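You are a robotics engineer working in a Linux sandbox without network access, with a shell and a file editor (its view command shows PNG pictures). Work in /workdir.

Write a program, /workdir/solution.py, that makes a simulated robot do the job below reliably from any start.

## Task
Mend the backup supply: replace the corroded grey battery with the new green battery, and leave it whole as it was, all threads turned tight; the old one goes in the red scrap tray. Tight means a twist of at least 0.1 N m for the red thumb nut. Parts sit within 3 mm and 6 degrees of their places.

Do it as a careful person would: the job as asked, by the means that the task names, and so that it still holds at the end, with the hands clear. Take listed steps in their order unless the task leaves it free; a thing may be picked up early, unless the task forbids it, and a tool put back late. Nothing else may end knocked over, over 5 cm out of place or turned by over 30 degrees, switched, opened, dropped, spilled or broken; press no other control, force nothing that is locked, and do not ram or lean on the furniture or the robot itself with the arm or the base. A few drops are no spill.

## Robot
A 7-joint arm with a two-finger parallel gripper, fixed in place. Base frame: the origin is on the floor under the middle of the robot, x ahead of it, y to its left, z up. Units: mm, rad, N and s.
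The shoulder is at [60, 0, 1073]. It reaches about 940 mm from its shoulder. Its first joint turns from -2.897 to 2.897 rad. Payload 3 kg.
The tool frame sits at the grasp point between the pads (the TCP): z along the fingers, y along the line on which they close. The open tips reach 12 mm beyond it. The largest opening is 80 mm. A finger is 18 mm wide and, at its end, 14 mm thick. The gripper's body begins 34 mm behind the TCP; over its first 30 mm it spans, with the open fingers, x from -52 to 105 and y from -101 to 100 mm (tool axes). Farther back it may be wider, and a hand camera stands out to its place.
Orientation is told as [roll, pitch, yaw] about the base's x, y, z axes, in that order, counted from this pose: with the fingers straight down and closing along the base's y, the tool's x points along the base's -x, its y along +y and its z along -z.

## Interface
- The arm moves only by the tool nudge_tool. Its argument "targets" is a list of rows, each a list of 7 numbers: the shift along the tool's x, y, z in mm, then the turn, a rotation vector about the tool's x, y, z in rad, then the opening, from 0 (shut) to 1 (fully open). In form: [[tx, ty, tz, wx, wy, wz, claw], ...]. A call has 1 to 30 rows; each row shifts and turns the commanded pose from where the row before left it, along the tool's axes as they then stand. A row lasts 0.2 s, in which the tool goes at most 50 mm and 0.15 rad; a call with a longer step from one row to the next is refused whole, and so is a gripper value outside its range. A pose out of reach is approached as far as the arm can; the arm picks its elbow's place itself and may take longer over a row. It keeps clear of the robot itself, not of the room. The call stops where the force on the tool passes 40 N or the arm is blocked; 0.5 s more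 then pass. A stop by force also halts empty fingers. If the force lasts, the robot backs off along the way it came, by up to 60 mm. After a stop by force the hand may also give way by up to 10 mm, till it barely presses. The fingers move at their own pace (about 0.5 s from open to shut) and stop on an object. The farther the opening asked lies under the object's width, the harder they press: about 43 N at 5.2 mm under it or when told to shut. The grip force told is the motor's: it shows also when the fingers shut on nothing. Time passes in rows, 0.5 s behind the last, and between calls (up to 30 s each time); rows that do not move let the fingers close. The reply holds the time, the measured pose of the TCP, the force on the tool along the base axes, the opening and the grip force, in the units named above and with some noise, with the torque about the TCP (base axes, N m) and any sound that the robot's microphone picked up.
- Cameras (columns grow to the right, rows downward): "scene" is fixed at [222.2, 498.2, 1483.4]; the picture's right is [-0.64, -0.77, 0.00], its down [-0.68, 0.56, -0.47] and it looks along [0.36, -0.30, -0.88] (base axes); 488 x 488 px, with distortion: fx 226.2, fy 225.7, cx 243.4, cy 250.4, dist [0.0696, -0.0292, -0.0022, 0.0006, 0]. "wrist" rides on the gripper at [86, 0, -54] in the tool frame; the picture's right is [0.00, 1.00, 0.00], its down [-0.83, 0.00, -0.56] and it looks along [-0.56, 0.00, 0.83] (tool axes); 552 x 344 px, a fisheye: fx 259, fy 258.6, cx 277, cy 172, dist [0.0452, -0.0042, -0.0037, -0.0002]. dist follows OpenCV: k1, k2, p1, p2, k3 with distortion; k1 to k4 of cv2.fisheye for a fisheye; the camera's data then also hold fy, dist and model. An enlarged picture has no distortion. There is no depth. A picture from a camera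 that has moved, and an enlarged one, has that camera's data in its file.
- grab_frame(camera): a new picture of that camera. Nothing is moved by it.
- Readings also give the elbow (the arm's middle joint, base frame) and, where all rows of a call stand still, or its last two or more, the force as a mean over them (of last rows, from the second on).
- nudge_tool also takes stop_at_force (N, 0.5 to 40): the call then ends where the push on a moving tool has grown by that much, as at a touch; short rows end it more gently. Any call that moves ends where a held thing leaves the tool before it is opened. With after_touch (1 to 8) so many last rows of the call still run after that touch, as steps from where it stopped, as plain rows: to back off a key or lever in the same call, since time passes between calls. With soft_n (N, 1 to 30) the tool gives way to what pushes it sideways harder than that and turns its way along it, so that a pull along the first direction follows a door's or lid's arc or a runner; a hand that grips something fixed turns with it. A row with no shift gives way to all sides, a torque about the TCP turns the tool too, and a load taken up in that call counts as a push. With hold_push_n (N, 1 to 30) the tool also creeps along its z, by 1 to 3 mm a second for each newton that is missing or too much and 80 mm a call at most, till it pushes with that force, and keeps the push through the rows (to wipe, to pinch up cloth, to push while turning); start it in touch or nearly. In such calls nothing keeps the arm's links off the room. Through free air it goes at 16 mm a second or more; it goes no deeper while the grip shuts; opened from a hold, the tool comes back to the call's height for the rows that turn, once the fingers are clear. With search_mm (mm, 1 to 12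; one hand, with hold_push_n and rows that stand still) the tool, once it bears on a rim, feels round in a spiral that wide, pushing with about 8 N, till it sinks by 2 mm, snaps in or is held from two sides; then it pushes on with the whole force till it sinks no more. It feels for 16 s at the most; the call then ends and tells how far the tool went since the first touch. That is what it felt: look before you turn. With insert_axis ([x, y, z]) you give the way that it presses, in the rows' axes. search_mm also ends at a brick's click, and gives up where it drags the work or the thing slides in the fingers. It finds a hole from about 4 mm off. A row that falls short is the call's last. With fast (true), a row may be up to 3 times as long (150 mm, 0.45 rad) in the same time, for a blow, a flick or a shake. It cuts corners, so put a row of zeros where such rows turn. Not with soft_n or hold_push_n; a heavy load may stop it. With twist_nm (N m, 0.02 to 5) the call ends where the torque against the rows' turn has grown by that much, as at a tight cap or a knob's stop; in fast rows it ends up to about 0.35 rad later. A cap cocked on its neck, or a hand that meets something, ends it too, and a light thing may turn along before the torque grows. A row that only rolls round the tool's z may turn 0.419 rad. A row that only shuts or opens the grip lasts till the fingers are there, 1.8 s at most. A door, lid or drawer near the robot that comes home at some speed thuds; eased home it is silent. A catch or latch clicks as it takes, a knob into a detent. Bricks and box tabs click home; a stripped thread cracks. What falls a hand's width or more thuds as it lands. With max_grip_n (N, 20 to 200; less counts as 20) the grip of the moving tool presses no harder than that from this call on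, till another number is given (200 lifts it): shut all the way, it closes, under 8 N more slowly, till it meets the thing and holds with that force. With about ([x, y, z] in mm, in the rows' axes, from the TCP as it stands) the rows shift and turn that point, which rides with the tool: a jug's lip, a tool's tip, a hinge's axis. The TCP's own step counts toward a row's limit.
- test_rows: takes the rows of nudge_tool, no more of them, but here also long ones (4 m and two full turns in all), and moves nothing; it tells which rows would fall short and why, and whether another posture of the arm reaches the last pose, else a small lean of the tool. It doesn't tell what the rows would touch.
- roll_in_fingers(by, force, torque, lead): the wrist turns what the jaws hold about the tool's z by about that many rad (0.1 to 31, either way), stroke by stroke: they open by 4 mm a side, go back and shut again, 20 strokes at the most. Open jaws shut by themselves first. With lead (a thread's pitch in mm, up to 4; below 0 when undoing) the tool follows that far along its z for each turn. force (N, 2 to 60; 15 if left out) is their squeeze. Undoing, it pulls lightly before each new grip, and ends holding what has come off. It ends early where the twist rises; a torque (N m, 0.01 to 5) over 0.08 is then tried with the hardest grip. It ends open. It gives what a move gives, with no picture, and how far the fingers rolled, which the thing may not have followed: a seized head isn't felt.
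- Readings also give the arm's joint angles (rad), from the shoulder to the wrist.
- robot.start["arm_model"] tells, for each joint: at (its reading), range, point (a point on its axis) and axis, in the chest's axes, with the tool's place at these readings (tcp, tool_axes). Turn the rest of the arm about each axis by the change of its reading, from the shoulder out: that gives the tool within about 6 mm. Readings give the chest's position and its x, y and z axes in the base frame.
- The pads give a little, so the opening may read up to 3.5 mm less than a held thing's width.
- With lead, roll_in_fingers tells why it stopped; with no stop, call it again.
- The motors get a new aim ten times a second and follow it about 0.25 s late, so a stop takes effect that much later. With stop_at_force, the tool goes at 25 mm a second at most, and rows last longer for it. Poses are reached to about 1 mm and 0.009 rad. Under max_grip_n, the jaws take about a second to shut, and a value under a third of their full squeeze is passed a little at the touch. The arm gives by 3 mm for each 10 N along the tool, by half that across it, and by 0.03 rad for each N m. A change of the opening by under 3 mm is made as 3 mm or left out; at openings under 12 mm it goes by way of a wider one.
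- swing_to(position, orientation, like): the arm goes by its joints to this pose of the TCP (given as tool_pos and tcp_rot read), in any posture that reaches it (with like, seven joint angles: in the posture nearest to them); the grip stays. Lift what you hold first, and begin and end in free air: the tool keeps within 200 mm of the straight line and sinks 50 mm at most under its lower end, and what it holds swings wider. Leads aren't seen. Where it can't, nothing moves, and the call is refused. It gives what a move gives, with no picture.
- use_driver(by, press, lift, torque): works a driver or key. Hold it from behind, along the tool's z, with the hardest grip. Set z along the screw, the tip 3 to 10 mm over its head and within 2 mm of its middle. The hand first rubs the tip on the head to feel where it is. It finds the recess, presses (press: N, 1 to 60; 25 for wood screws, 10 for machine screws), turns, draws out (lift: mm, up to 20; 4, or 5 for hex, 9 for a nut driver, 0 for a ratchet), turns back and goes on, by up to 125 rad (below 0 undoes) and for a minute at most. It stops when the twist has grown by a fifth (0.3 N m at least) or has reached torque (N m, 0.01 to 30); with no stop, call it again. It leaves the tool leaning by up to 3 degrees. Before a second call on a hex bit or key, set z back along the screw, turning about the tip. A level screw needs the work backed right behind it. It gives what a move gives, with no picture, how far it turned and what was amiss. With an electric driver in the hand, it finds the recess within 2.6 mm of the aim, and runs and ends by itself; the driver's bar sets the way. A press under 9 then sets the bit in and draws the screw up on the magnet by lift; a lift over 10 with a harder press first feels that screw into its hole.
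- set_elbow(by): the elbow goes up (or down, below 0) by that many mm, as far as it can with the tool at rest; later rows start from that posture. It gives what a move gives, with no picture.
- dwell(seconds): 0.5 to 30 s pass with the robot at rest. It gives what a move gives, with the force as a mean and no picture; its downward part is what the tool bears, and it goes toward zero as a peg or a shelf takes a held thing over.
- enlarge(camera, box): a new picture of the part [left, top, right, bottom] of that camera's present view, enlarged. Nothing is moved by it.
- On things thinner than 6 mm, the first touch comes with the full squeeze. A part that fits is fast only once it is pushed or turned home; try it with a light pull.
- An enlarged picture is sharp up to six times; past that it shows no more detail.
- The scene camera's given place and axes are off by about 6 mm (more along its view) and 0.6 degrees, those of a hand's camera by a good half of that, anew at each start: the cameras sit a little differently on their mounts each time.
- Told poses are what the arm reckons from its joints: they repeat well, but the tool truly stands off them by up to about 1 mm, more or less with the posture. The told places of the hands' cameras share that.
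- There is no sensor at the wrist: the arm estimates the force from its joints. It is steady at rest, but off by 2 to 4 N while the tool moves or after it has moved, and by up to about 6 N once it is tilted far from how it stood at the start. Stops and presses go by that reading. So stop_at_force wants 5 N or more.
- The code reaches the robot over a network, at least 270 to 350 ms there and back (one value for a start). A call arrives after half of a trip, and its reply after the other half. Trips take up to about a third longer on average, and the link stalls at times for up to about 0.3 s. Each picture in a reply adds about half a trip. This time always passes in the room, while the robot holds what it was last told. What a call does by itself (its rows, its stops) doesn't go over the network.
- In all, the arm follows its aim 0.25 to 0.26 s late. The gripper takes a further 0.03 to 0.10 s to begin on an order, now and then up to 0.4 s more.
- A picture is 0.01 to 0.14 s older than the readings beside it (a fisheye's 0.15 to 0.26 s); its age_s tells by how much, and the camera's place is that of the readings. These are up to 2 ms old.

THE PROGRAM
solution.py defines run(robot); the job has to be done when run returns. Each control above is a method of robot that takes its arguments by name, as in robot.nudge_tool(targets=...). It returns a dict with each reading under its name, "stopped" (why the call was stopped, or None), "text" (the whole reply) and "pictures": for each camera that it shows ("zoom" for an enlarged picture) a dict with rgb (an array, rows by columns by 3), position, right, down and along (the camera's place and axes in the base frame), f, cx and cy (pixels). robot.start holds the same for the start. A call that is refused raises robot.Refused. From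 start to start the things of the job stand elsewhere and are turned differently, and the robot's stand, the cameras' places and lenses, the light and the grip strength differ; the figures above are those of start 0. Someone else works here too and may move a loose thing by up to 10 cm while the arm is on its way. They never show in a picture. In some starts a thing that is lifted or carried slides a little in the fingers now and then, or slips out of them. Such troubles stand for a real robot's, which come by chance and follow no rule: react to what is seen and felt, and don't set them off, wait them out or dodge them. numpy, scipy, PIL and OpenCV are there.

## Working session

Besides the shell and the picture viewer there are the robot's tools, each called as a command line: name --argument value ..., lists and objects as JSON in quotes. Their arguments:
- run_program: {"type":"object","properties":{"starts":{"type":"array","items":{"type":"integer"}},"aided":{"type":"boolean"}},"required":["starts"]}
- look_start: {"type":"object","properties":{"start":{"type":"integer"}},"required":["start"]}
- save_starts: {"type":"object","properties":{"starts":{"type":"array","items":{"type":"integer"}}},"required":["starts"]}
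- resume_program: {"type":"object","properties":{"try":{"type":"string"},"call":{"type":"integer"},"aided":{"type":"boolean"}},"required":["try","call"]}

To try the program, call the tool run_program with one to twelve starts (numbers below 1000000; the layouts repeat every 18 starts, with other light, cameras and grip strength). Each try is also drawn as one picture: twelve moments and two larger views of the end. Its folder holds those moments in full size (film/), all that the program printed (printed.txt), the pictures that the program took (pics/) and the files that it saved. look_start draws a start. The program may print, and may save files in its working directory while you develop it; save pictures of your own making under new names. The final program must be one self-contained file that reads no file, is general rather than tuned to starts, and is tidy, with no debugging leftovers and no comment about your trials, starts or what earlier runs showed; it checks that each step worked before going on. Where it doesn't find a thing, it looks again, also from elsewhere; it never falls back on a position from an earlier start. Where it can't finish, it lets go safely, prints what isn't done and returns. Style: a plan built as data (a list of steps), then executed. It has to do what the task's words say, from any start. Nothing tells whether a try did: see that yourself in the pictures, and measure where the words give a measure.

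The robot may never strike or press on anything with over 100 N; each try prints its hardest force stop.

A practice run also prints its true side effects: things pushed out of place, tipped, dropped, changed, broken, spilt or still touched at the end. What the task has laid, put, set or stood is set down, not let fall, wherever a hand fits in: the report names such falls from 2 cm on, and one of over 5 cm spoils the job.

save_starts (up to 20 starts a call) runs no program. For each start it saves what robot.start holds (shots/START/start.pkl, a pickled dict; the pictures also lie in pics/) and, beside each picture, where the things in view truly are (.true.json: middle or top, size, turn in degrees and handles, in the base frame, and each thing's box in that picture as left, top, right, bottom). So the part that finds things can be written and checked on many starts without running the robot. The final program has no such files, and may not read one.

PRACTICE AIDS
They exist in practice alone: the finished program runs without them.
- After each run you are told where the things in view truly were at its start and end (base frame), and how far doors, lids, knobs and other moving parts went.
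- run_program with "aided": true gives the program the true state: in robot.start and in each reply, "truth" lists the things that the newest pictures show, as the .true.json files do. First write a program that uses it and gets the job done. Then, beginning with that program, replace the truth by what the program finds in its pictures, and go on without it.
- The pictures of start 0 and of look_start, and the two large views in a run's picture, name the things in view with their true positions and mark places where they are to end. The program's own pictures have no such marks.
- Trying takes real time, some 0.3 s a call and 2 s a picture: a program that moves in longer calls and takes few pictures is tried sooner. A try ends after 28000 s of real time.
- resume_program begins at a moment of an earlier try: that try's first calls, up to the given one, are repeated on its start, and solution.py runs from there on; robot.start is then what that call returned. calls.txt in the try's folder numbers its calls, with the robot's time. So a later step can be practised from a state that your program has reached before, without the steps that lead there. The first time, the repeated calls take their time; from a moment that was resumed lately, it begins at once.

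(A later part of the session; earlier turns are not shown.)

```bash
cd /workdir && cat dev/p5_workplace.py
```

```text
# ---------------------------------------------------------------- what is where

CLEAR = BENCH + 132.0  # over this height nothing is in the way
CELL, CELLS = 10.0, 110
FAIR, SURE, SURE_OF_NUT = 0.5, 0.68, 0.9  # qualities of a match; the nut looks much alike from all sides
SIDES = (0.0, 1.7, -1.3, 3.1)

# Freedoms of a fit: along x, y, z and about them.
ON_BENCH = (6, 6, 0.3, 0.001, 0.001, 0.06)
PERCHED = (8, 8, 8, 0.15, 0.15, 0.15)
UNCALIBRATED = (10, 10, 10, 0.01, 0.01, 0.05)
IN_SEAT = (0.5, 0.5, 3, 0.02, 0.02, 0.02)
HELD_FAST = (0.3, 0.3, 0.2, 0.001, 0.002, 0.003)
HELD_SLIPPED = (3, 0.4, 3, 0.004, 0.06, 0.006)
HELD_ASKEW = (3, 3, 3, 0.15, 0.1, 0.02)


def cell_of(points):
    return tuple(np.moveaxis(np.clip(np.round(points[..., :2] / CELL).astype(int) + CELLS, 0, 2 * CELLS), -1, 0))


class Workplace:
    """Keeps track of the parts and of the bare bench."""

    def __init__(self, arm):
        self.arm = arm
        self.mount, self.freedom = np.eye(4), UNCALIBRATED
        self.loose, self.confirmed = {}, set()
        self.seated = frozenset({"old battery", "link", "cover", "nut"})
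        self.held, self.in_hand, self.held_width, self.held_is_seen = None, None, 0.0, False
        self.cells = lattice((0, 0, BENCH), CELL, CELLS)
        self.bare, self.seen = np.zeros((2, *self.cells.shape[:2]))

    def seat(self, name):
        return self.loose["supply"] @ SEATS[name]

    def pose(self, name):
        if name == self.held:
            return self.arm.pose @ self.in_hand
        return self.seat(name) if name in self.seated else self.loose[name]

    def shape(self, name):
        return assembly(self.seated) if name == "supply" else SHAPES[name]

    def bodies(self, but=None):
        return [(self.shape(name), pose) for name, pose in self.loose.items() if name != but]

    def level_at(self, point):
        """The height of the bench, or of the supply or the tray, at this point."""
        stands = [(self.shape(name), self.loose[name]) for name in ("supply", "tray") if name in self.loose]
        return CLEAR - cast(np.array([*point[:2], CLEAR]), -np.array([UP], float), stands)[0][0]

    def settled(self, name, pose):
        """The pose squared up and let down on what lies beneath; the round nut is turned like the supply."""
        solids = SHAPES[name]
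        pose = squared(solids, pose)
        if name == "nut" and face_up(pose)[2]:
            pose = shift(*pose[:3, 3]) @ turn(z=heading(self.loose["supply"])) @ upended(face_up(pose))
        return resting(solids, pose, self.level_at(middle_of(solids, pose)) if name in SEATS else BENCH)

    def is_sunk(self, solids, pose):
        """Whether a pose puts a part into the bench, the supply or the tray."""
        middle = middle_of(solids, pose)
        return max(BENCH - carry(pose, corners_of(solids))[:, 2].min(), self.level_at(middle) - middle[2]) > 5

    def note_hold(self, name, in_hand):
        self.loose.pop(name, None)
        self.seated -= {name}
        self.held, self.in_hand, self.held_width = name, in_hand, self.arm.width

    def note_seated(self, name):
        self.loose.pop(name, None)
        self.seated |= {name}

    def note_loose(self, name, pose):
        self.seated -= {name}
        self.confirmed.discard(name)
        self.loose[name] = pose

    def note_release(self, seated=False):
        if seated:
            self.note_seated(self.held)
        else:
            self.note_loose(self.held, self.settled(self.held, self.pose(self.held)))
        self.held = None

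    # Moving about

    def depth(self, tool):
        """How far the hand, with what it holds, reaches down among the parts at this pose."""
        lowest = carry(tool, corners_of(hand_shape(80)))[:, 2].min()
        if self.held:
            lowest = min(lowest, carry(tool @ self.in_hand, corners_of(SHAPES[self.held]))[:, 2].min())
        return max(CLEAR - lowest, 0)

    def clear_above(self, tool):
        return self.arm.within_reach(raised(tool, self.depth(tool)))

    def withdraw(self):
        """Back empty fingers off what they are round, and go up."""
        if not self.held and self.depth(self.arm.pose) > 8:
            with contextlib.suppress(Trouble):
                self.arm.move(self.arm.pose @ shift(z=-45), pace=20.0)
        if self.depth(self.arm.pose) > 8:
            self.arm.move(self.clear_above(self.arm.pose), pace=20.0)

    def travel(self, goal):
        """Go up, then across to the pose over the goal; a raised elbow may help where the arm falls short."""
        self.withdraw()
        self.arm.mind_elbow()
        for _ in range(3):
            try:
                self.arm.go([self.clear_above(pose) for pose in self.arm.path(self.clear_above(goal), pace=35.0)])
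                return self.check_hold()
            except OutOfReach:
                continue
            finally:
                self.arm.mind_elbow()
        raise OutOfReach("the arm cannot get there")

    def has_slipped(self):
        return bool(self.held) and self.arm.width < min(8, self.held_width - 4)

    def check_hold(self):
        if self.has_slipped():
            raise Trouble(f"the {self.held} has slipped out of the fingers")

    # Looking

    def photograph(self):
        """A wrist picture; what the fingers hold is measured in it."""
        view = View(self.arm.call("grab_frame", camera="wrist")["pictures"]["wrist"], self.mount)
        self.check_hold()
        view.hand = [(finger_shape(round(self.arm.width)), self.arm.pose)]
        if self.held:
            self.measure_held(view)
            view.hand.append((SHAPES[self.held], self.pose(self.held)))
        self.chart(view)
        return view

    def measure_held(self, view):
        """Fit the held part with more and more freedom, as long as that fits clearly better."""
        tool, solids, others = self.arm.pose, SHAPES[self.held], view.hand + self.bodies()
        best = (0.3, self.pose(self.held))
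        for freedom, reach, slid in ((HELD_FAST, 1.0, 0), (HELD_SLIPPED, 3.0, 0), (HELD_SLIPPED, 9.0, 0),
                                     (HELD_ASKEW, 9.0, 0), (HELD_ASKEW, 9.0, 0.3), (HELD_ASKEW, 9.0, -0.3)):
            if best[0] < 0.85 and (not slid or best[0] < 0.55):
                pose, support = fit(view, solids, tool @ turn(y=slid) @ self.in_hand, others, freedom, reach, tool)
                best = (support, pose) if support > best[0] + 0.1 else best
        self.held_is_seen, self.in_hand = best[0] > 0.3, inverse(tool) @ best[1]

    def match(self, view, name, rough, reach):
        """Fit a part near a rough pose, lying flat or else perched on something: the quality, and the pose."""
        solids, others = self.shape(name), self.bodies(but=name)
        starts = [(self.settled(name, rough), self.freedom, 0.0)]
        if name in SEATS and (face_up(rough) != UP or any(gap((solids, rough), other) < 15 for other in others)):
            starts.append((rough, PERCHED, 0.08))
        best = (0.0, rough)
        for pose, freedom, doubt in starts:
            pose, support = fit(view, solids, pose, others + view.hand, freedom, reach)
            if 0.2 < support < 0.85:
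                pose, support = fit(view, solids, pose, others + view.hand, freedom, 3.0)
            like, seen = likeness(view, solids, pose, others + view.hand)
            quality = support * min(like / 0.5, 1) - doubt
            if quality > best[0] and seen > 0.15 and not (doubt and self.is_sunk(solids, pose)):
                best = (quality, pose)
        return best

    def guesses(self, view, name, around, radius):
        """Batches of rough poses of a part, the likeliest first, each with its doubt and its reach."""
        solids, known, last = self.shape(name), self.bodies(but=name), self.loose.get(name)

        def search(rests, count):
            return [pose for rest in rests for _, pose in candidates(view, solids, rest, around, radius, known)[:count]]

        if last is not None:
            yield 0.0, 4.0, [last]
            yield 0.02, 12.0, [last]
        yield 0.02, 12.0, search([shift(z=BENCH) if last is None else self.settled(name, last)], 4)
        if name in SEATS and last is not None:
            yield 0.02, 12.0, [self.seat(name)]
            levels = {BENCH} | {round(self.level_at(spot)) for spot in lattice(around, 30, 1).reshape(-1, 3)}
            for ups in (FACES, RIDGES):
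                rests = [resting(solids, upended(up), level) for up in ups for level in levels]
                yield 0.2 if name in self.confirmed else 0.08, 12.0, search(rests, 2)

    def right_way_round(self, view, name, pose):
        """The pose, or its twin if the part's hole shows at the other end."""
        if name not in HOLES:
            return pose
        mouth, swap = HOLES[name]
        bodies = [(SHAPES[name], pose)] + self.bodies(but=name) + view.hand
        own, twin = (sign_of_hole(view, way @ mouth, bodies) for way in (pose, pose @ swap))
        return pose @ swap if twin > own + 0.15 else pose

    def spot(self, view, name, around=None, radius=140.0):
        """Find a part in a wrist picture: where it was, or else near a point."""
        last, best, sure = self.loose.get(name), (0.0, None), SURE_OF_NUT if name == "nut" else SURE
        around = middle_of(SHAPES[name], last) if around is None else around
        stride = max(5, ball_of(SHAPES[name])[1] / 9)

        def rated(rough, reach, doubt):
            quality, pose = self.match(view, name, rough, reach)
            return quality - doubt - (0 if last is None else 0.015 * apart(pose, last)[1]), pose

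        for doubt, reach, poses in self.guesses(view, name, around, radius):
            found = foremost(rated(rough, reach, doubt) for rough in poses)
            if 0.25 < found[0] < 0.8:
                restarts = [found[1] @ shift(*stride * np.array(face)) for face in FACES]
                found = foremost([found] + [rated(rough, 0.8 * stride, doubt + 0.02) for rough in restarts])
            best = foremost([best, found])
            if best[0] > sure:
                self.confirmed.add(name)
                break
        if best[0] > FAIR:
            self.loose[name] = self.right_way_round(view, name, best[1])
        else:
            self.confirmed.discard(name)
        return best[0] > FAIR

    def sightings(self, picture, name):
        """Points at which a scene picture shows the like of a part, best first."""
        points = []
        for score, pose in candidates(View(picture), self.shape(name), shift(z=BENCH), self.arm.shoulder, 950.0):
            if score > 0.42 and all(np.linalg.norm(pose[:3, 3] - other) > 100 for other in points):
                points.append(pose[:3, 3])
        return points

    def places_to_look(self, name, sides):
        """Points and sides to look from: where the part was, where the scene camera sees its like, all round."""
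        scene = self.arm.robot.start["pictures"]["scene"]
        if name in self.loose:
            yield from itertools.product([middle_of(SHAPES[name], self.loose[name])], sides)
        else:
            yield from itertools.product(self.sightings(scene, name)[:1], sides[:2])
        ahead = self.arm.bearing(np.add(scene["position"], np.multiply(scene["along"], 900)))
        sweep = [carry(standing(*self.arm.shoulder[:2], ahead + by), (600, 0, 0)) for by in (0, 0.5, -0.5, 1.0, -1.0)]
        for side in sides[:2]:
            scene = self.arm.call("grab_frame", camera="scene")["pictures"]["scene"]
            yield from itertools.product(self.sightings(scene, name)[:2] + sweep, [side])

    def vantage(self, point, side=0.0):
        """A pose that shows this point of the bench from this side, beside what the fingers hold."""
        bearing = self.arm.bearing(point) - (0.3 if self.held else 0)
        distance = np.clip(np.linalg.norm((point - self.arm.shoulder)[:2]), 400, 740)
        over = standing(*self.arm.shoulder[:2], bearing, BENCH + 220) @ shift(distance)
        return over @ turn(z=side) @ shift(-50) @ DOWN

    def find(self, name, first_side=0):
        for point, side in self.places_to_look(name, np.roll(SIDES, -first_side)):
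            if self.arm.strain(self.vantage(point, side)) < np.inf:
                self.travel(self.vantage(point, side))
                if self.spot(self.photograph(), name, point, 260.0):
                    return
        raise Trouble(f"the {name} is not found")

    def stays(self, name):
        """Measure a part anew; tells whether it is about where it was."""
        name = "supply" if name in self.seated else name
        before = self.loose[name]
        if not self.spot(self.photograph(), name):
            self.find(name)
            return False
        distance, angle = apart(before, self.loose[name])
        return distance < 5 and angle < (0.3 if name == "nut" else 0.08)

    def sits(self, name):
        """Whether a picture shows the part all the way down in its seat."""
        self.withdraw()
        view = self.photograph()
        if not self.spot(view, "supply"):
            self.find("supply")
            view = self.photograph()
        others = [(assembly(self.seated - {name}), self.loose["supply"])] + self.bodies(but="supply") + view.hand
        pose, support = fit(view, SHAPES[name], self.seat(name), others, IN_SEAT, 4.0)
        distance, angle = apart(self.seat(name), pose)
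        return support > 0.4 and distance < 2.2 and angle < 0.07

    def calibrate(self):
        """Find how the wrist camera sits, from pictures of the supply taken from all round."""
        outlines = []
        for side, height in ((-1.3, 205), (0.2, 175), (1.7, 205), (3.1, 175)):
            x, y = self.loose["supply"][:2, 3]
            self.travel(standing(x, y, self.arm.bearing((x, y)) + side, BENCH + height) @ shift(10) @ DOWN)
            view = self.photograph()
            if not self.spot(view, "supply"):
                raise Trouble("the supply is not where it was seen")
            outlines.append(Outline(view, self.shape("supply"), self.loose["supply"], view.hand))
            outlines[-1].search(self.loose["supply"], 0)
            mount, pose = reconcile(outlines, self.loose["supply"])
            if min(outline.support(pose) for outline in outlines) < 0.45:
                raise Trouble("the pictures of the supply do not agree")
            self.mount, self.loose["supply"] = mount, pose
        self.freedom = ON_BENCH
        self.bare[:], self.seen[:] = 0, 0
        for outline in outlines:
            self.chart(outline.view)

    # Room on the bench

    def chart(self, view):
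        """Note where this picture shows bare bench; near and recent pictures count most."""
        distance = np.linalg.norm(self.cells - view.eye, axis=-1)
        near = (distance < 650) & view.inside(view.project(self.cells))
        if near.any():
            points, unhidden = self.cells[near], near.copy()
            colours, sight = view.colours(points)
            unhidden[near] = sight & (cast(view.eye, unit(points - view.eye), self.bodies())[3] < 0)
            sight = ndimage.binary_erosion(unhidden, np.ones((3, 3)))[near]
            weight, kept = sight * (300 / distance[near]) ** 3, np.where(sight, 0.7, 1)
            self.bare[near] = kept * self.bare[near] + weight * colours[:, TABLE]
            self.seen[near] = kept * self.seen[near] + weight

    def maps(self, but=None):
        """Maps of the bench: how high things may stand on it, and how far it is to the next thing or edge."""
        known, own = np.zeros((2, *self.bare.shape), np.float32)
        for name, pose in self.loose.items():
            for corners in sorted((carry(pose, s.corners) for s in self.shape(name)), key=lambda c: c[:, 2].max()):
                outline = cv2.convexHull(np.stack(cell_of(corners)[::-1], -1).astype(np.int32))
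                cv2.fillConvexPoly(own if name == but else known, outline, corners[:, 2].max() - BENCH)
        free = ((self.bare > 0.6 * self.seen) | (own > 0)) & (known == 0)
        beyond_edge = np.any([free[cell_of(share * self.cells)] for share in np.linspace(0.3, 1, 30)], axis=0)
        strange = ndimage.distance_transform_edt(~free & (known == 0) & beyond_edge)
        roof = BENCH + np.maximum(known, np.minimum(1.9 * CELL * strange, 280))
        return roof, CELL * ndimage.distance_transform_edt(free)

    def judge(self, but=None):
        """A function that tells how awkward a grasp of a part at a pose is for the arm and the hand."""
        roof, bodies = self.maps(but)[0], self.bodies(but)

        def awkwardness(pose, grasp):
            tool, hand = pose @ grasp.tool, open_hand(grasp.width)
            strain = max(self.arm.strain(raised(tool @ shift(z=-back), up))
                         for back in (0, 70) for up in (0, CLEAR - BENCH))
            if strain == np.inf:
                return strain
            room = min([carry(tool, corners_of(hand))[:, 2].min() - BENCH] + [gap((hand, tool), b) for b in bodies])
            palm = carry(tool, skeleton_of(PALM))
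            headroom = (palm[:, 2] - roof[cell_of(palm)]).min()
            return np.inf if room < -1 else strain + max(1.5 - room, 0) + max(10 - headroom, 0) / 6

        return awkwardness

    def parking(self, rest, grasp, next_grasps):
        """A roomy place nearby to set the held part down as `rest` lies, where one of the next grasps can be made."""
        solids, room, awkwardness = SHAPES[self.held], self.maps()[1], self.judge()
        rest = shift(*-middle_of(solids, rest)[:2]) @ rest
        corners = carry(rest, corners_of(solids))
        footprint = np.array(list(itertools.product(*np.linspace(corners.min(0), corners.max(0), 5).T[:2], [0])))
        reach = np.linalg.norm(self.cells[..., :2] - self.arm.shoulder[:2], axis=-1)
        spots = self.cells[::2, ::2][((room > 30) & (reach > 350) & (reach < 760))[::2, ::2]]
        way, options = np.linalg.norm(spots - self.pose(self.held)[:3, 3], axis=1), []
        for yaw in np.arange(12) * np.pi / 6:
            margin = room[cell_of(spots[:, None] + carry(turn(z=yaw), footprint))].min(1)
            cost = np.where(margin > 20, (100 - np.minimum(margin, 100)) ** 2 / 900 + way / 120, np.inf)
            options += [(cost[k], standing(*spots[k, :2], yaw, 0) @ rest) for k in np.argsort(cost)[:60]]

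        def handling(pose):
            cost = awkwardness(pose, grasp) + 0.4 * abs(self.arm.posture(pose @ grasp.tool)[3] - self.arm.roll)
            return cost if cost == np.inf else cost + cheapest(next_grasps, lambda later: awkwardness(pose, later))[0]

        pose = cheapest(options, handling)[1]
        if pose is None:
            raise Trouble(f"there is no room to put the {self.held} down")
        return pose
```

```bash
cd /workdir && cat dev/p6_job.py
```

```text
# ---------------------------------------------------------------- the job

# Heights over its seat: where a part is last measured, where it starts to creep, and over which a stop means
# that it has to feel round for the way, or is stuck.
Entry = collections.namedtuple("Entry", "look creep short stuck")
ENTRIES = {"new battery": Entry(42, 32, 3.0, 6.0), "link": Entry(25, 11, 3.5, 5.5),
           "cover": Entry(60, 14, 2.0, 5.5), "nut": Entry(20, 11, 6.5, 6.5)}
THREAD = 33.0  # rad that the nut runs freely down its stud
TIGHT = 0.25  # N m; the nut needs 0.1, and the arm's sense of twist is coarse
ATTEMPTS = 6


class Job:
    def __init__(self, robot):
        self.arm = Arm(robot)
        self.work = Workplace(self.arm)
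        self.tried = []  # tool poses aimed at since a part was last lifted

    # Choosing

    def goals(self, name):
        """(cost, pose) options for where a part is to end: its seat, or near the middle of the tray."""
        if name != "old battery":
            return [(0.0, self.work.seat(name))]
        tray, corners, options = self.work.loose["tray"], corners_of(SHAPES[name]), []
        inward = np.clip(2 * unit((self.arm.shoulder - tray[:3, 3]) @ tray[:3, :2]), -1, 1)
        for yaw in np.arange(24) * np.pi / 12:
            play = TRAY_INSIDE - np.abs(carry(turn(z=yaw), corners)[:, :2]).max(0) - 8
            options += [(share + max(15 - play.min(), 0) / 10, tray @ standing(*share * play * inward, yaw, 4))
                        for share in (0, 0.5, 1) if play.min() > 0]
        return options

    def best_goal(self, name, grasp, awkwardness):
        return cheapest(self.goals(name), lambda goal: awkwardness(goal, grasp))

    def usual_grasps(self, name):
        """(cost, grasp) options with which an upright part can be brought to its goal."""
        awkwardness = self.work.judge(but=name)
        return [(grasp.cost + self.best_goal(name, grasp, awkwardness)[0], grasp) for grasp in USUAL_GRASPS[name]]

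    def choose_grasp(self, name):
        """A usual grasp where one can well be made, else one to set a loose part down better with."""
        pose, awkwardness, loose = self.work.pose(name), self.work.judge(but=name), name in self.work.loose

        def drawback(grasp):
            offsets = [apart(pose @ grasp.tool, tool) for tool in self.tried]
            return awkwardness(pose, grasp) + 4 * sum(distance < 8 and angle < 0.25 for distance, angle in offsets)

        least, best = cheapest(self.usual_grasps(name) if tilt_of(pose) < 0.6 else [], drawback)
        for roll, surcharge in ((0, 8), (0.14, 11.5), (0.27, 15), (0.4, 18)):
            if loose and surcharge < least:
                cost, grasp = cheapest(other_grasps(name, pose, roll), drawback)
                if cost + surcharge < least:
                    least, best = cost + surcharge, grasp
        if best is None:
            raise (HemmedIn if loose else Trouble)(f"the fingers cannot get at the {name}")
        return best

    def present_grasp(self):
        return Grasp(inverse(self.work.in_hand), self.arm.width, 0.0)

    def suits(self, name):
        """Whether the held part can be brought to its goal as it sits in the fingers."""
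        sideways, angle = PLAY[name]
        offsets = [self.work.in_hand @ grasp.tool for grasp in USUAL_GRASPS[name]]
        return (any(np.linalg.norm(off[:2, 3]) < sideways and tilt_of(off) < angle for off in offsets)
                and self.best_goal(name, self.present_grasp(), self.work.judge())[0] < np.inf)

    # Taking

    def reach_round(self, name):
        """Bring the open fingers round a part, measuring it on the way down."""
        arm, work = self.arm, self.work
        for _ in range(5):
            grasp = self.choose_grasp(name)
            self.tried.append(work.pose(name) @ grasp.tool)
            work.travel(self.tried[-1] @ shift(z=-70))
            arm.grip(grasp.width + SLACK + 2)
            if not work.stays(name):
                continue
            if arm.feel(work.pose(name) @ grasp.tool @ shift(z=-28)) or not work.stays(name):
                continue
            goal = work.pose(name) @ grasp.tool
            if not arm.feel(goal, pace=3.0):
                arm.trim(goal)
            if apart(arm.pose, goal)[0] < max(3, grasp.width / 6):
                return grasp
        raise Trouble(f"the fingers do not get round the {name}")

    def unscrew(self):
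        for force in (20, 20, 20, 60, 60, 60):
            if "come off" in self.arm.twirl(-31, force)[0]:
                return
        raise Trouble("the nut does not come off its stud")

    def pick(self, name):
        """Grip a part and lift it, slowly at first."""
        arm, work = self.arm, self.work
        on_stud = name == "nut" and np.linalg.norm((work.pose(name) - work.seat(name))[:2, 3]) < 5
        if on_stud:
            work.note_seated(name)
        grasp = self.reach_round(name)
        off = inverse(arm.pose) @ work.pose(name) @ grasp.tool
        if on_stud:
            self.unscrew()
            off = np.eye(4)
        arm.grip(0)
        if abs(arm.width - grasp.width) > max(4, 0.35 * grasp.width):
            raise Trouble(f"the fingers missed the {name}")
        work.note_hold(name, frame(off[:3, 3] * [1, 0, 1], rotvec_of(off) * [0, 1, 0]) @ inverse(grasp.tool))
        arm.move(raised(arm.pose, 16), pace=2.0)
        work.withdraw()
        work.check_hold()
        self.tried.clear()

    def take(self, name):
        """End with the part lifted in a grasp that suits its goal, setting it down to turn it where needed."""
        for _ in range(5):
            if self.work.held != name:
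                self.pick(name)
            if self.suits(name):
                return
            self.put_down()
        raise Trouble(f"the {name} cannot be taken in a way that suits")

    # Putting down

    def tool_for(self, pose):
        return pose @ inverse(self.work.in_hand)

    def land(self, pose, creep, force=6.0):
        """Lower the held part toward a pose till it bears; tells how far over that pose it stopped."""
        arm, goal = self.arm, self.tool_for(pose)
        if not arm.feel(raised(goal, creep)):
            arm.trim(raised(goal, creep), self.work.in_hand[:3, 3])
            arm.feel(raised(goal, -10), force, pace=1.5)
        self.work.check_hold()
        return arm.pose[2, 3] - goal[2, 3]

    def let_go(self, seated=False):
        self.work.note_release(seated)
        self.arm.grip(self.arm.width + SLACK)
        self.work.withdraw()

    def put_down(self):
        """Set the held part on a bare piece of bench, as near to upright as its grasp allows."""
        work, name = self.work, self.work.held
        for _ in range(4):
            rest = best_rest(name, self.present_grasp())[1]
            if rest is None:
                break
            upright = face_up(rest) == UP
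            later = self.usual_grasps(name) if upright else sorted(other_grasps(name, rest), key=lambda o: o[0])[:12]
            pose = work.parking(rest, self.present_grasp(), later)
            work.travel(self.tool_for(pose))
            work.photograph()
            roomy = work.maps()[1][cell_of(carry(pose, corners_of(SHAPES[name])))].min() > 15
            if (roomy and work.judge()(pose, self.present_grasp()) < np.inf
                    and self.land(pose, 8) < (5 if work.held_is_seen else 12)):
                self.let_go()
                work.stays(name)
                return
        raise Trouble(f"the {name} does not come down on the bench")

    def line_up(self, name):
        """Hold the part just over its seat, with both newly measured; the cover hides the supply from there."""
        arm, work, height = self.arm, self.work, ENTRIES[name].look
        for _ in range(5):
            self.take(name)
            work.travel(self.tool_for(work.seat(name) @ shift(45 if name == "cover" else 0, 0, height)))
            if not (work.stays("supply") and self.suits(name)):
                continue
            if name == "cover":
                work.travel(self.tool_for(work.seat(name)))
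            if arm.feel(self.tool_for(raised(work.seat(name), height))):
                continue
            if name == "cover" or work.stays("supply") and self.suits(name):
                return
        raise Trouble(f"the {name} cannot be lined up with its seat")

    def enter(self, name):
        """Bring a part down on its seat, feeling round for the way where it stops short."""
        self.line_up(name)
        seat, entry = self.work.seat(name), ENTRIES[name]
        if self.land(seat, entry.creep, force=5.0 if name == "nut" else 7.0) > entry.short:
            self.arm.feel_round()
            self.arm.press(2, 5)
            if self.work.pose(name)[2, 3] - seat[2, 3] > entry.stuck:
                raise Trouble(f"the {name} does not find its seat")

    def tighten(self):
        """Run the nut down with a light grip, then turn it with a hard one till the twist keeps stopping it."""
        run = 0.0
        for _ in range(3):
            stop, rolled = self.arm.twirl(min(THREAD - run, 31), 20)
            run += rolled
            if stop or run > THREAD - 1:
                break
        shallow = self.arm.pose[2, 3] - (self.work.seat("nut") @ USUAL_GRASPS["nut"][0].tool)[2, 3]
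        if shallow > 3:
            self.arm.feel(raised(self.arm.pose, 1.5 - shallow), pace=1.5)
        stops = 0
        for _ in range(8):
            stop, rolled = self.arm.twirl(2 if stops else 12, 60, torque=TIGHT)
            if "torque asked" in stop:
                stops += 2 if stops and rolled < 0.5 else 1
            if stops > 2:
                return
        raise Trouble("the nut does not get tight")

    # The actions

    def survey(self, name):
        self.work.find(name)
        self.work.calibrate()

    def locate(self, name):
        self.work.find(name)

    def move_away(self, name):
        if self.work.held != name:
            self.pick(name)
        self.put_down()

    def set_aside(self, name):
        if not self.is_aside(name, by=55):
            self.move_away(name)

    def scrap(self, name):
        work = self.work
        for _ in range(4):
            if self.is_in_tray(name):
                return
            self.take(name)
            goal = self.best_goal(name, self.present_grasp(), work.judge())[1]
            in_tray = inverse(work.loose["tray"]) @ goal
            work.travel(self.tool_for(goal))
            if work.stays("tray") and self.suits(name) and self.land(work.loose["tray"] @ in_tray, 8) < 5:
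                return self.let_go()
        raise Trouble(f"the {name} does not come down in the tray")

    def insert(self, name):
        self.enter(name)
        self.let_go(seated=True)

    def plug_in(self, name):
        """Push the link home; if it is not heard to snap, push on it once more with shut fingers."""
        arm = self.arm
        arm.heard = ""
        self.enter(name)
        arm.press(30, 12)
        arm.press(2, 10)
        self.let_go(seated=True)
        if "snap" not in arm.heard:
            arm.grip(0)
            self.work.stays("supply")
            on_top = raised(self.work.seat(name) @ self.choose_grasp(name).tool, 14)
            arm.feel(raised(on_top, -6))
            arm.press(30, 10)
            arm.feel(raised(arm.pose, -4), force=10.0, pace=0.5)
            arm.press(2, 10)

    def screw_on(self, name):
        self.enter(name)
        self.arm.press(4, 6)
        self.work.check_hold()
        self.work.note_release(seated=True)
        self.tighten()
        self.arm.grip(USUAL_GRASPS[name][0].width + SLACK)

    def stand_clear(self, name):
        self.work.travel(self.work.vantage(self.work.pose(name)[:3, 3]))

    # The checks

    def is_known(self, name):
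        return name in self.work.loose

    def is_aside(self, name, by=15):
        work = self.work
        return name in work.loose and gap((SHAPES[name], work.pose(name)), (SHAPES["supply"], work.pose("supply"))) > by

    def is_in_tray(self, name):
        if name not in self.work.loose:
            return False
        corners = carry(inverse(self.work.pose("tray")) @ self.work.pose(name), corners_of(SHAPES[name]))
        return bool((np.abs(corners[:, :2]) < TRAY_INSIDE + 3).all()) and tilt_of(self.work.pose(name)) < 0.1

    def is_seen_in_tray(self, name):
        self.work.find("tray")
        self.work.stays(name)
        return self.is_in_tray(name)

    def is_seated(self, name):
        """A part that is not seen in its seat counts as loose from then on."""
        if not self.work.sits(name):
            self.work.note_loose(name, self.work.seat(name))
        return name in self.work.seated

    # Mending and giving up

    def get_clear(self):
        """Take the hand up, with what it still holds."""
        arm, work = self.arm, self.work
        if work.held:
            arm.grip(0)
            if work.has_slipped():
                work.note_release()
        elif arm.opening == 0 and arm.width > 2:
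            arm.grip(arm.width + SLACK)
        work.withdraw()

    def recover(self, name, attempt):
        """Get ready for another attempt: look from another side, and now and then take a held part anew."""
        self.get_clear()
        if self.work.held and attempt % 2 == 0:
            self.put_down()
        if name in self.work.seated:
            self.is_seated(name)
        if self.is_known(name):
            self.work.find(name, first_side=attempt - 1)

    def carry_out(self, step):
        """Do a step till its check holds; tells whether it did."""
        for attempt in range(ATTEMPTS):
            try:
                if attempt:
                    self.recover(step.part, attempt)
                step.action(self, step.part)
                if step.check(self, step.part):
                    return True
                print(f"Tried to {step.title}, but the check does not bear it out.")
            except MISHAPS as mishap:
                print(f"Tried to {step.title}, but {mishap}.")
                if isinstance(mishap, HemmedIn) and not all(map(self.carry_out, step.detour)):
                    break
        return False

    def give_up(self):
        """Set down what is held, wherever that can be done, and take the hand clear."""
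        arm, work = self.arm, self.work
        with contextlib.suppress(*MISHAPS):
            self.get_clear()
            if work.held:
                self.put_down()
        with contextlib.suppress(*MISHAPS):
            if work.held and arm.feel(raised(arm.pose, BENCH - arm.pose[2, 3])):
                self.let_go()
            work.withdraw()


# A step's detour is taken when its part is hemmed in.
Step = collections.namedtuple("Step", "title part action check detour", defaults=[()])
COVER_OFF = Step("lift off the cover", "cover", Job.set_aside, Job.is_aside)
COVER_ON = Step("put the cover on", "cover", Job.insert, Job.is_seated)
FREE_NUT = Step("move the nut to where there is room", "nut", Job.move_away, Job.is_aside)
PLAN = [
    Step("find the supply", "supply", Job.survey, Job.is_known),
    Step("find the new battery", "new battery", Job.locate, Job.is_known),
    Step("find the scrap tray", "tray", Job.locate, Job.is_known),
    Step("undo the thumb nut and set it aside", "nut", Job.set_aside, Job.is_aside, [COVER_OFF]),
    COVER_OFF,
    Step("pull out the link", "link", Job.set_aside, Job.is_aside),
    Step("put the old battery in the scrap tray", "old battery", Job.scrap, Job.is_seen_in_tray),
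    Step("put the new battery in", "new battery", Job.insert, Job.is_seated),
    Step("plug the link in", "link", Job.plug_in, Job.is_seated),
    COVER_ON,
    Step("turn the thumb nut on tight", "nut", Job.screw_on, Job.is_seated, [COVER_OFF, FREE_NUT, COVER_ON]),
    Step("make sure of the old battery in the tray", "old battery", Job.scrap, Job.is_seen_in_tray),
    Step("take the hand clear", "supply", Job.stand_clear, Job.is_known),
]


def run(robot):
    job = Job(robot)
    for index, step in enumerate(PLAN):
        if not job.carry_out(step):
            job.give_up()
            print("Not done: " + "; ".join(left.title for left in PLAN[index:]) + ".")
            return
    print("Done: the new battery is in, the supply is closed, and the old battery is in the scrap tray.")
```

```bash
cd /workdir && cat dev/instrument.py && cat dev/sum.py && cat dev/st.py && cat dev/lib.py && ls runs | tail -30
```

```text
# ================================================================ DEV ONLY: logging
import pickle as _pk, time as _tm, traceback as _tb, warnings as _w
_w.simplefilter('ignore'); np.set_printoptions(suppress=True)
_L = open('log.txt', 'w'); _S = dict(n=0, pic=0, truth={}, job=None, t=0)
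def _log(*a):
    _L.write(" ".join(map(str, a)) + "\n"); _L.flush()
def _p(P):
    if P is None: return 'None'
    return '[%.1f %.1f %.1f|%.1f %.1f %.1f]' % (*P[:3, 3], *np.degrees(Rotation.from_matrix(P[:3, :3]).as_euler('xyz')))
_NAMES = {'small backup supply': 'supply', 'new green battery': 'new battery', 'battery cover': 'cover', 'red thumb nut': 'nut',
          'corroded grey battery': 'old battery', 'red scrap tray': 'tray'}
def _state():
    w = _S['job'].work
    return {k: (dict(v) if isinstance(v, dict) else v) for k, v in vars(w).items() if k not in ('arm', 'cells', 'bare', 'seen')}
_call = Arm.call
def _logged(self, control, **a):
    r = _call(self, control, **a); _S['n'] += 1; _S['t'] = r.get('t', _S['t'])
    d = {k: v for k, v in a.items() if k != 'targets'}
    if 'targets' in a: d['n'] = len(a['targets']); d['sum'] = np.round(np.sum(a['targets'], 0)[:6], 2).tolist(); d['o'] = round(a['targets'][-1][6] * 80)
    st = r.get('stopped'); st = 'TOUCH' if st and 'changed by as much' in st else st
    ex = {k: v for k, v in r.items() if k not in ('text', 'truth', 'pictures', 'chest position', 'chest axes', 'elbow', 'joint angles', 'stopped', 't', 'tool_pos', 'tcp_rot', 'ft_force', 'moment', 'width', 'finger_force') and 'allow' not in k and control != 'set_elbow' and not (k.startswith('stopped in') and st == 'TOUCH')}
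    if control != 'grab_frame':
        _log(f"  #{_S['n']} t{_S['t']} {control[:5]} {d} -> {r.get('tool_pos')} {r.get('tcp_rot')} F{r.get('ft_force')} M{r.get('moment')} w{r.get('width')} j357 {np.round(r.get('joint angles', [0]*7), 2)[2::2].tolist()}", st or '', ex or '')
    for x in r.get('truth') or []:
        nm = _NAMES.get(x['name'], 'link' if 'link' in x['name'] or 'plug' in x['name'] else None)
        if nm and r.get('pictures'): _S['truth'][nm] = dict(x, at=_S['n'])
    for cam, pic in (r.get('pictures') or {}).items():
        _S['pic'] += 1; _log(f"  #{_S['n']} picture {_S['pic']} {cam}")
        q = dict(pic); q['png'] = cv2.imencode('.png', q.pop('rgb'))[1]
        _S['last'] = dict(picture=q, cam=cam, tool=self.pose, width=self.width, before=_state(), truth=r.get('truth'), call=_S['n'])
        _dump()
    return r
def _dump():
    _S['last']['after'] = _state(); _pk.dump(_S['last'], open('v%03d.pkl' % _S['pic'], 'wb'))
Arm.call = _logged
def _err(name, P):
    x = _S['truth'].get(name)
    if not x or x['at'] != _S['n']: return ''
    c = x.get('centre', x.get('top')); e = carry(P, ball_of(SHAPES[name])[0]) - c
    return 'err %.1f %.1f %.1f yaw %.1f tilt %s' % (*e, np.degrees(wrap(heading(P) - np.radians(x['yaw']))), x.get('tilt'))
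def _wrap(cls, name, after):
    f = getattr(cls, name)
    def g(self, *a, **k):
        t = _tm.process_time(); r = f(self, *a, **k); after(self, r, _tm.process_time() - t, *a, **k); return r
    setattr(cls, name, g)
_fit = fit
def _sups(): return '/'.join('%.0f' % (100 * x) for x in _S.pop('sups', []))
_wrap(Workplace, 'match', lambda s, r, t, v, name, pose, reach, *a, **k: _log(f"      match {name} reach {reach} q {r[0]:.2f} sups {_sups()} {_p(r[1])} moved {apart(pose, r[1])[0]:.2f} {_err(name, r[1])} ({t:.1f}s)"))
_wrap(Workplace, 'spot', lambda s, r, t, v, name, *a, **k: (_dump(), t > 3 or not r) [1] and _log(f'      spot {name} {r} {_p(s.loose.get(name))} ({t:.1f}s)'))
_wrap(Job, 'choose_grasp', lambda s, r, t, name: _log(f'      grasp {name} {_p(r.tool @ DOWN)} w{r.width} posture {np.round(s.arm.posture(s.work.pose(name) @ r.tool), 2)} ({t:.1f}s)'))
_wrap(Workplace, 'measure_held', lambda s, r, t, *a: (_log(f"      held {s.held} seen {s.held_is_seen} sups {_sups()} tool in part {_p(inverse(s.in_hand) @ DOWN)} {_err(s.held, s.pose(s.held))}"), _dump()))
_wrap(Workplace, 'calibrate', lambda s, r, t: (_log('      mount', _p(s.mount), 'supply', _p(s.loose['supply']), _err('supply', s.loose['supply'])), _dump()))
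def _map(s, r, t, *a):
    roof, room = s.maps(); im = np.dstack([np.clip(roof - BENCH, 0, 255), np.clip(room * 2, 0, 255), 255 * (room > 0)]).astype(np.uint8)
    im[cell_of(carry(r, corners_of(SHAPES[s.held])))] = (255, 255, 255); cv2.imwrite('map%03d.png' % _S['n'], im)
    _log(f"      parking {s.held} {_p(r)} room {room[cell_of(r[:3, 3])]:.0f} ({t:.1f}s)")
_wrap(Workplace, 'parking', _map)
_wrap(Job, 'land', lambda s, r, t, *a, **k: _log(f"      landed {r:.2f} over"))
def _fit_log(view, solids, pose, others, sigma, *a, **k):
    r = _fit(view, solids, pose, others, sigma, *a, **k); _S.setdefault('sups', []).append(r[1])
    if sigma is IN_SEAT: _log(f"      in seat {_p(inverse(pose) @ r[0])} sup {_sups()}")
    return r
fit = _fit_log
_init = Job.__init__
def _job_init(self, robot):
    _init(self, robot); _S['job'] = self
Job.__init__ = _job_init
def _step(title, f):
    def g(job, *a):
        _S['title'] = title; _log(f"== {title} (call {_S['n']}, t {_S['t']})")
        _pk.dump(dict(_state(), bare=job.work.bare.astype(np.float16), seen=job.work.seen.astype(np.float16), opening=job.arm.opening), open('state%03d.pkl' % _S['n'], 'wb'))
        try: return f(job, *a)
        except Exception as e:
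            _log('!! ', repr(e)); _log(''.join(_tb.format_exc().splitlines(True)[-8:]) if not isinstance(e, Trouble) else ''); raise
    return g
def _logged_step(st): return st._replace(action=_step(st.title, st.action), detour=[_logged_step(x) for x in st.detour])
PLAN = [_logged_step(st) for st in PLAN]
_print = print
def print(*a): _print(*a); _log('>> ', *a)
import glob,sys,re
# one line per try: landings, seats, held slides, troubles, sounds
for d in sorted(glob.glob('/workdir/runs/%s_*'%sys.argv[1]),key=lambda d:int(d.split('start')[1])):
    L=open(d+'/log.txt').read()
    land=' '.join('%.1f'%float(x) for x in re.findall(r'landed (\S+)',L))
    seat=' '.join('%s/%s'%(z,s) for z,s in re.findall(r'in seat \[\S+ \S+ (\S+)\|.*sup (\S+)',L))
    tw=' '.join(r+('!' if 'torque asked' in l else '*' if 'too hard' in l else '') for l in L.splitlines() for r in re.findall(r"'fingers rolled': (-?\d+\.\d)",l))
    q=[float(x) for x in re.findall(r'reach 4.0 q (\S+)',L)[5:]]
    print(d.split('/')[-1],'land',land,'| seat',seat,'| tw',tw,'| qmin %.2f'%min(q or [9]),'elb',L.count('set_e'),'unseen',L.count('seen False'),'search',L.count('search_mm'),re.findall(r"'heard': '?([^'}]*)",L))
    for l in L.splitlines():
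        m=re.search(r'reach (4|12).0 q (0.[6-9]|1).* moved (\S+)',l)
        if l.startswith('>>') and 'Done' not in l or '  spot ' in l or 'out of reach' in l and 'set_e' not in l: print('     ',l.strip()[:200])
exec(open('/workdir/dev/lib.py').read())
import pickle
def job_at(run, start, call):
    """A Job in the state that the log saved at the start of a step."""
    d = f'/workdir/runs/{run:03d}_start{start}'
    S = pickle.load(open(f'/workdir/shots/{start % 18}/start.pkl', 'rb'))
    class R: pass
    r = R(); r.start = S; job = Job(r)
    st = pickle.load(open(f'{d}/state{call:03d}.pkl', 'rb'))
    for k, v in st.items():
        if k != 'opening': setattr(job.work, k, v.astype(float) if k in ('bare', 'seen') else v)
    return job
import glob as _g
for _f in sorted(_g.glob('/workdir/dev/p[0-9]_*.py')): exec(compile(open(_f).read(), _f, 'exec'))
exec(open('/workdir/dev/tools.py').read())
def overlay(view, bodies, k=2, which=None, rot=True):
    im = cv2.resize(np.clip(view.raw,0,255).astype(np.uint8), None, fx=k, fy=k, interpolation=cv2.INTER_CUBIC)
    for i,(s,p) in enumerate(bodies):
        if which is not None and i not in which: continue
        o = Outline(view, s, p, bodies[:i]+bodies[i+1:]); px = view.project(carry(p,o.points)); o.search(p,0)
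        good = o.found & (np.abs(o.misses(p))<1) if len(px) else []
        for q,g in zip(px,good):
            x,y = np.round((q+0.5)*k-0.5).astype(int); im[y,x] = (0,255,255) if g else (255,0,255); im[y,min(x+1,im.shape[1]-1)] = im[y,x]
    return np.ascontiguousarray(im[::-1,::-1]) if rot else im
def rectify(view, pose, xr, yr, k=6, tick=5):
    xs=np.arange(xr[0],xr[1],1/k); ys=np.arange(yr[1],yr[0],-1/k)
    P=np.stack([*np.meshgrid(xs,ys),np.zeros((len(ys),len(xs)))],-1)
    im=cv2.remap(view.raw, view.project(carry(pose,P)).astype(np.float32), None, cv2.INTER_CUBIC)
    im=(255*(np.clip(im,0,255)/255)**0.75).astype(np.uint8)
    for x in range(int(np.ceil(xr[0]/tick))*tick,xr[1],tick):
        c=int(round((x-xr[0])*k)); im[::4,c]=(255,255,0)
        if x%(2*tick)==0: cv2.putText(im,str(x),(c+1,10),0,0.35,(0,255,255),1)
    for y in range(int(np.ceil(yr[0]/tick))*tick+tick,yr[1],tick):
        c=int(round((yr[1]-y)*k)); im[c,::4]=(255,255,0)
        if y%(2*tick)==0: cv2.putText(im,str(y),(1,c-1),0,0.35,(0,255,255),1)
    return im
def rec(run, k):
    d = load(glob.glob(f'/workdir/runs/{run:03d}_*')[0] + f'/v{k:03d}') if isinstance(run,int) else load(run+f'/v{k:03d}')
    d['picture']['rgb'] = cv2.imdecode(d['picture']['png'], cv2.IMREAD_COLOR); st = d['after']
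    v = View(d['picture'], st['mount'] if d['cam'] == 'wrist' else None)
    bodies = {n: (assembly(st['seated']) if n == 'supply' else SHAPES[n], p) for n, p in st['loose'].items()}
    if d['cam'] == 'wrist': v.hand = [(finger_shape(round(d['width'])), d['tool'])]
    if st['held']: bodies[st['held']] = (SHAPES[st['held']], d['tool'] @ st['in_hand'])
    return v, bodies, d
027_start30
027_start31
027_start33
027_start34
027_start35
028_start36
028_start37
028_start38
028_start39
028_start40
028_start41
028_start42
028_start43
029_start44
029_start45
029_start46
029_start47
029_start48
029_start49
029_start50
029_start51
030_start0
031_start45
031_start46
031_start49
031_start50
031_start52
031_start53
031_start54
031_start55
```

```bash
cd /workdir && grep -h "spot" runs/031_start*/log.txt | head -20
```

```text
      spot nut True [-92.0 566.7 749.0|-90.0 0.0 -119.7] (11.5s)
      spot old battery True [195.4 574.8 761.4|-90.0 -0.0 18.5] (9.6s)
      spot nut True [-104.5 576.6 740.0|0.0 0.0 6.0] (11.9s)
      spot link True [485.4 249.8 749.0|-28.7 90.0 3.8] (31.0s)
      spot nut True [673.5 137.5 740.0|0.0 -0.0 -37.6] (15.2s)
      spot link True [816.7 6.4 781.0|180.0 0.0 122.5] (5.4s)
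      spot link True [692.6 -144.0 780.9|180.0 0.0 -178.3] (5.6s)
      spot link False [741.0 0.1 780.0|90.0 -0.0 -179.9] (5.1s)
      spot cover False [503.8 12.3 787.8|0.0 0.0 -139.5] (37.3s)
      spot cover False [503.8 12.3 787.8|0.0 0.0 -139.5] (32.1s)
      spot cover False [503.8 12.3 787.8|0.0 0.0 -139.5] (38.6s)
      spot cover False [503.8 12.3 787.8|0.0 0.0 -139.5] (37.2s)
      spot cover True [304.1 256.1 791.0|-90.0 -0.0 -138.2] (5.0s)
      spot cover True [302.9 255.7 791.0|-90.0 0.0 -138.0] (15.4s)
      spot cover True [303.6 255.7 790.7|-90.1 -0.0 -138.2] (17.2s)
      spot cover True [307.0 293.6 791.1|-90.0 0.0 -127.6] (13.9s)
      spot cover True [306.2 291.9 791.1|-90.0 -0.0 -127.6] (12.6s)
      spot cover True [307.0 292.0 791.4|-90.0 -0.0 -127.8] (15.0s)
      spot link True [558.3 -296.9 749.0|143.5 90.0 -33.1] (3.5s)
      spot old battery True [511.9 -61.9 821.5|-122.4 12.8 -123.5] (28.0s)
```

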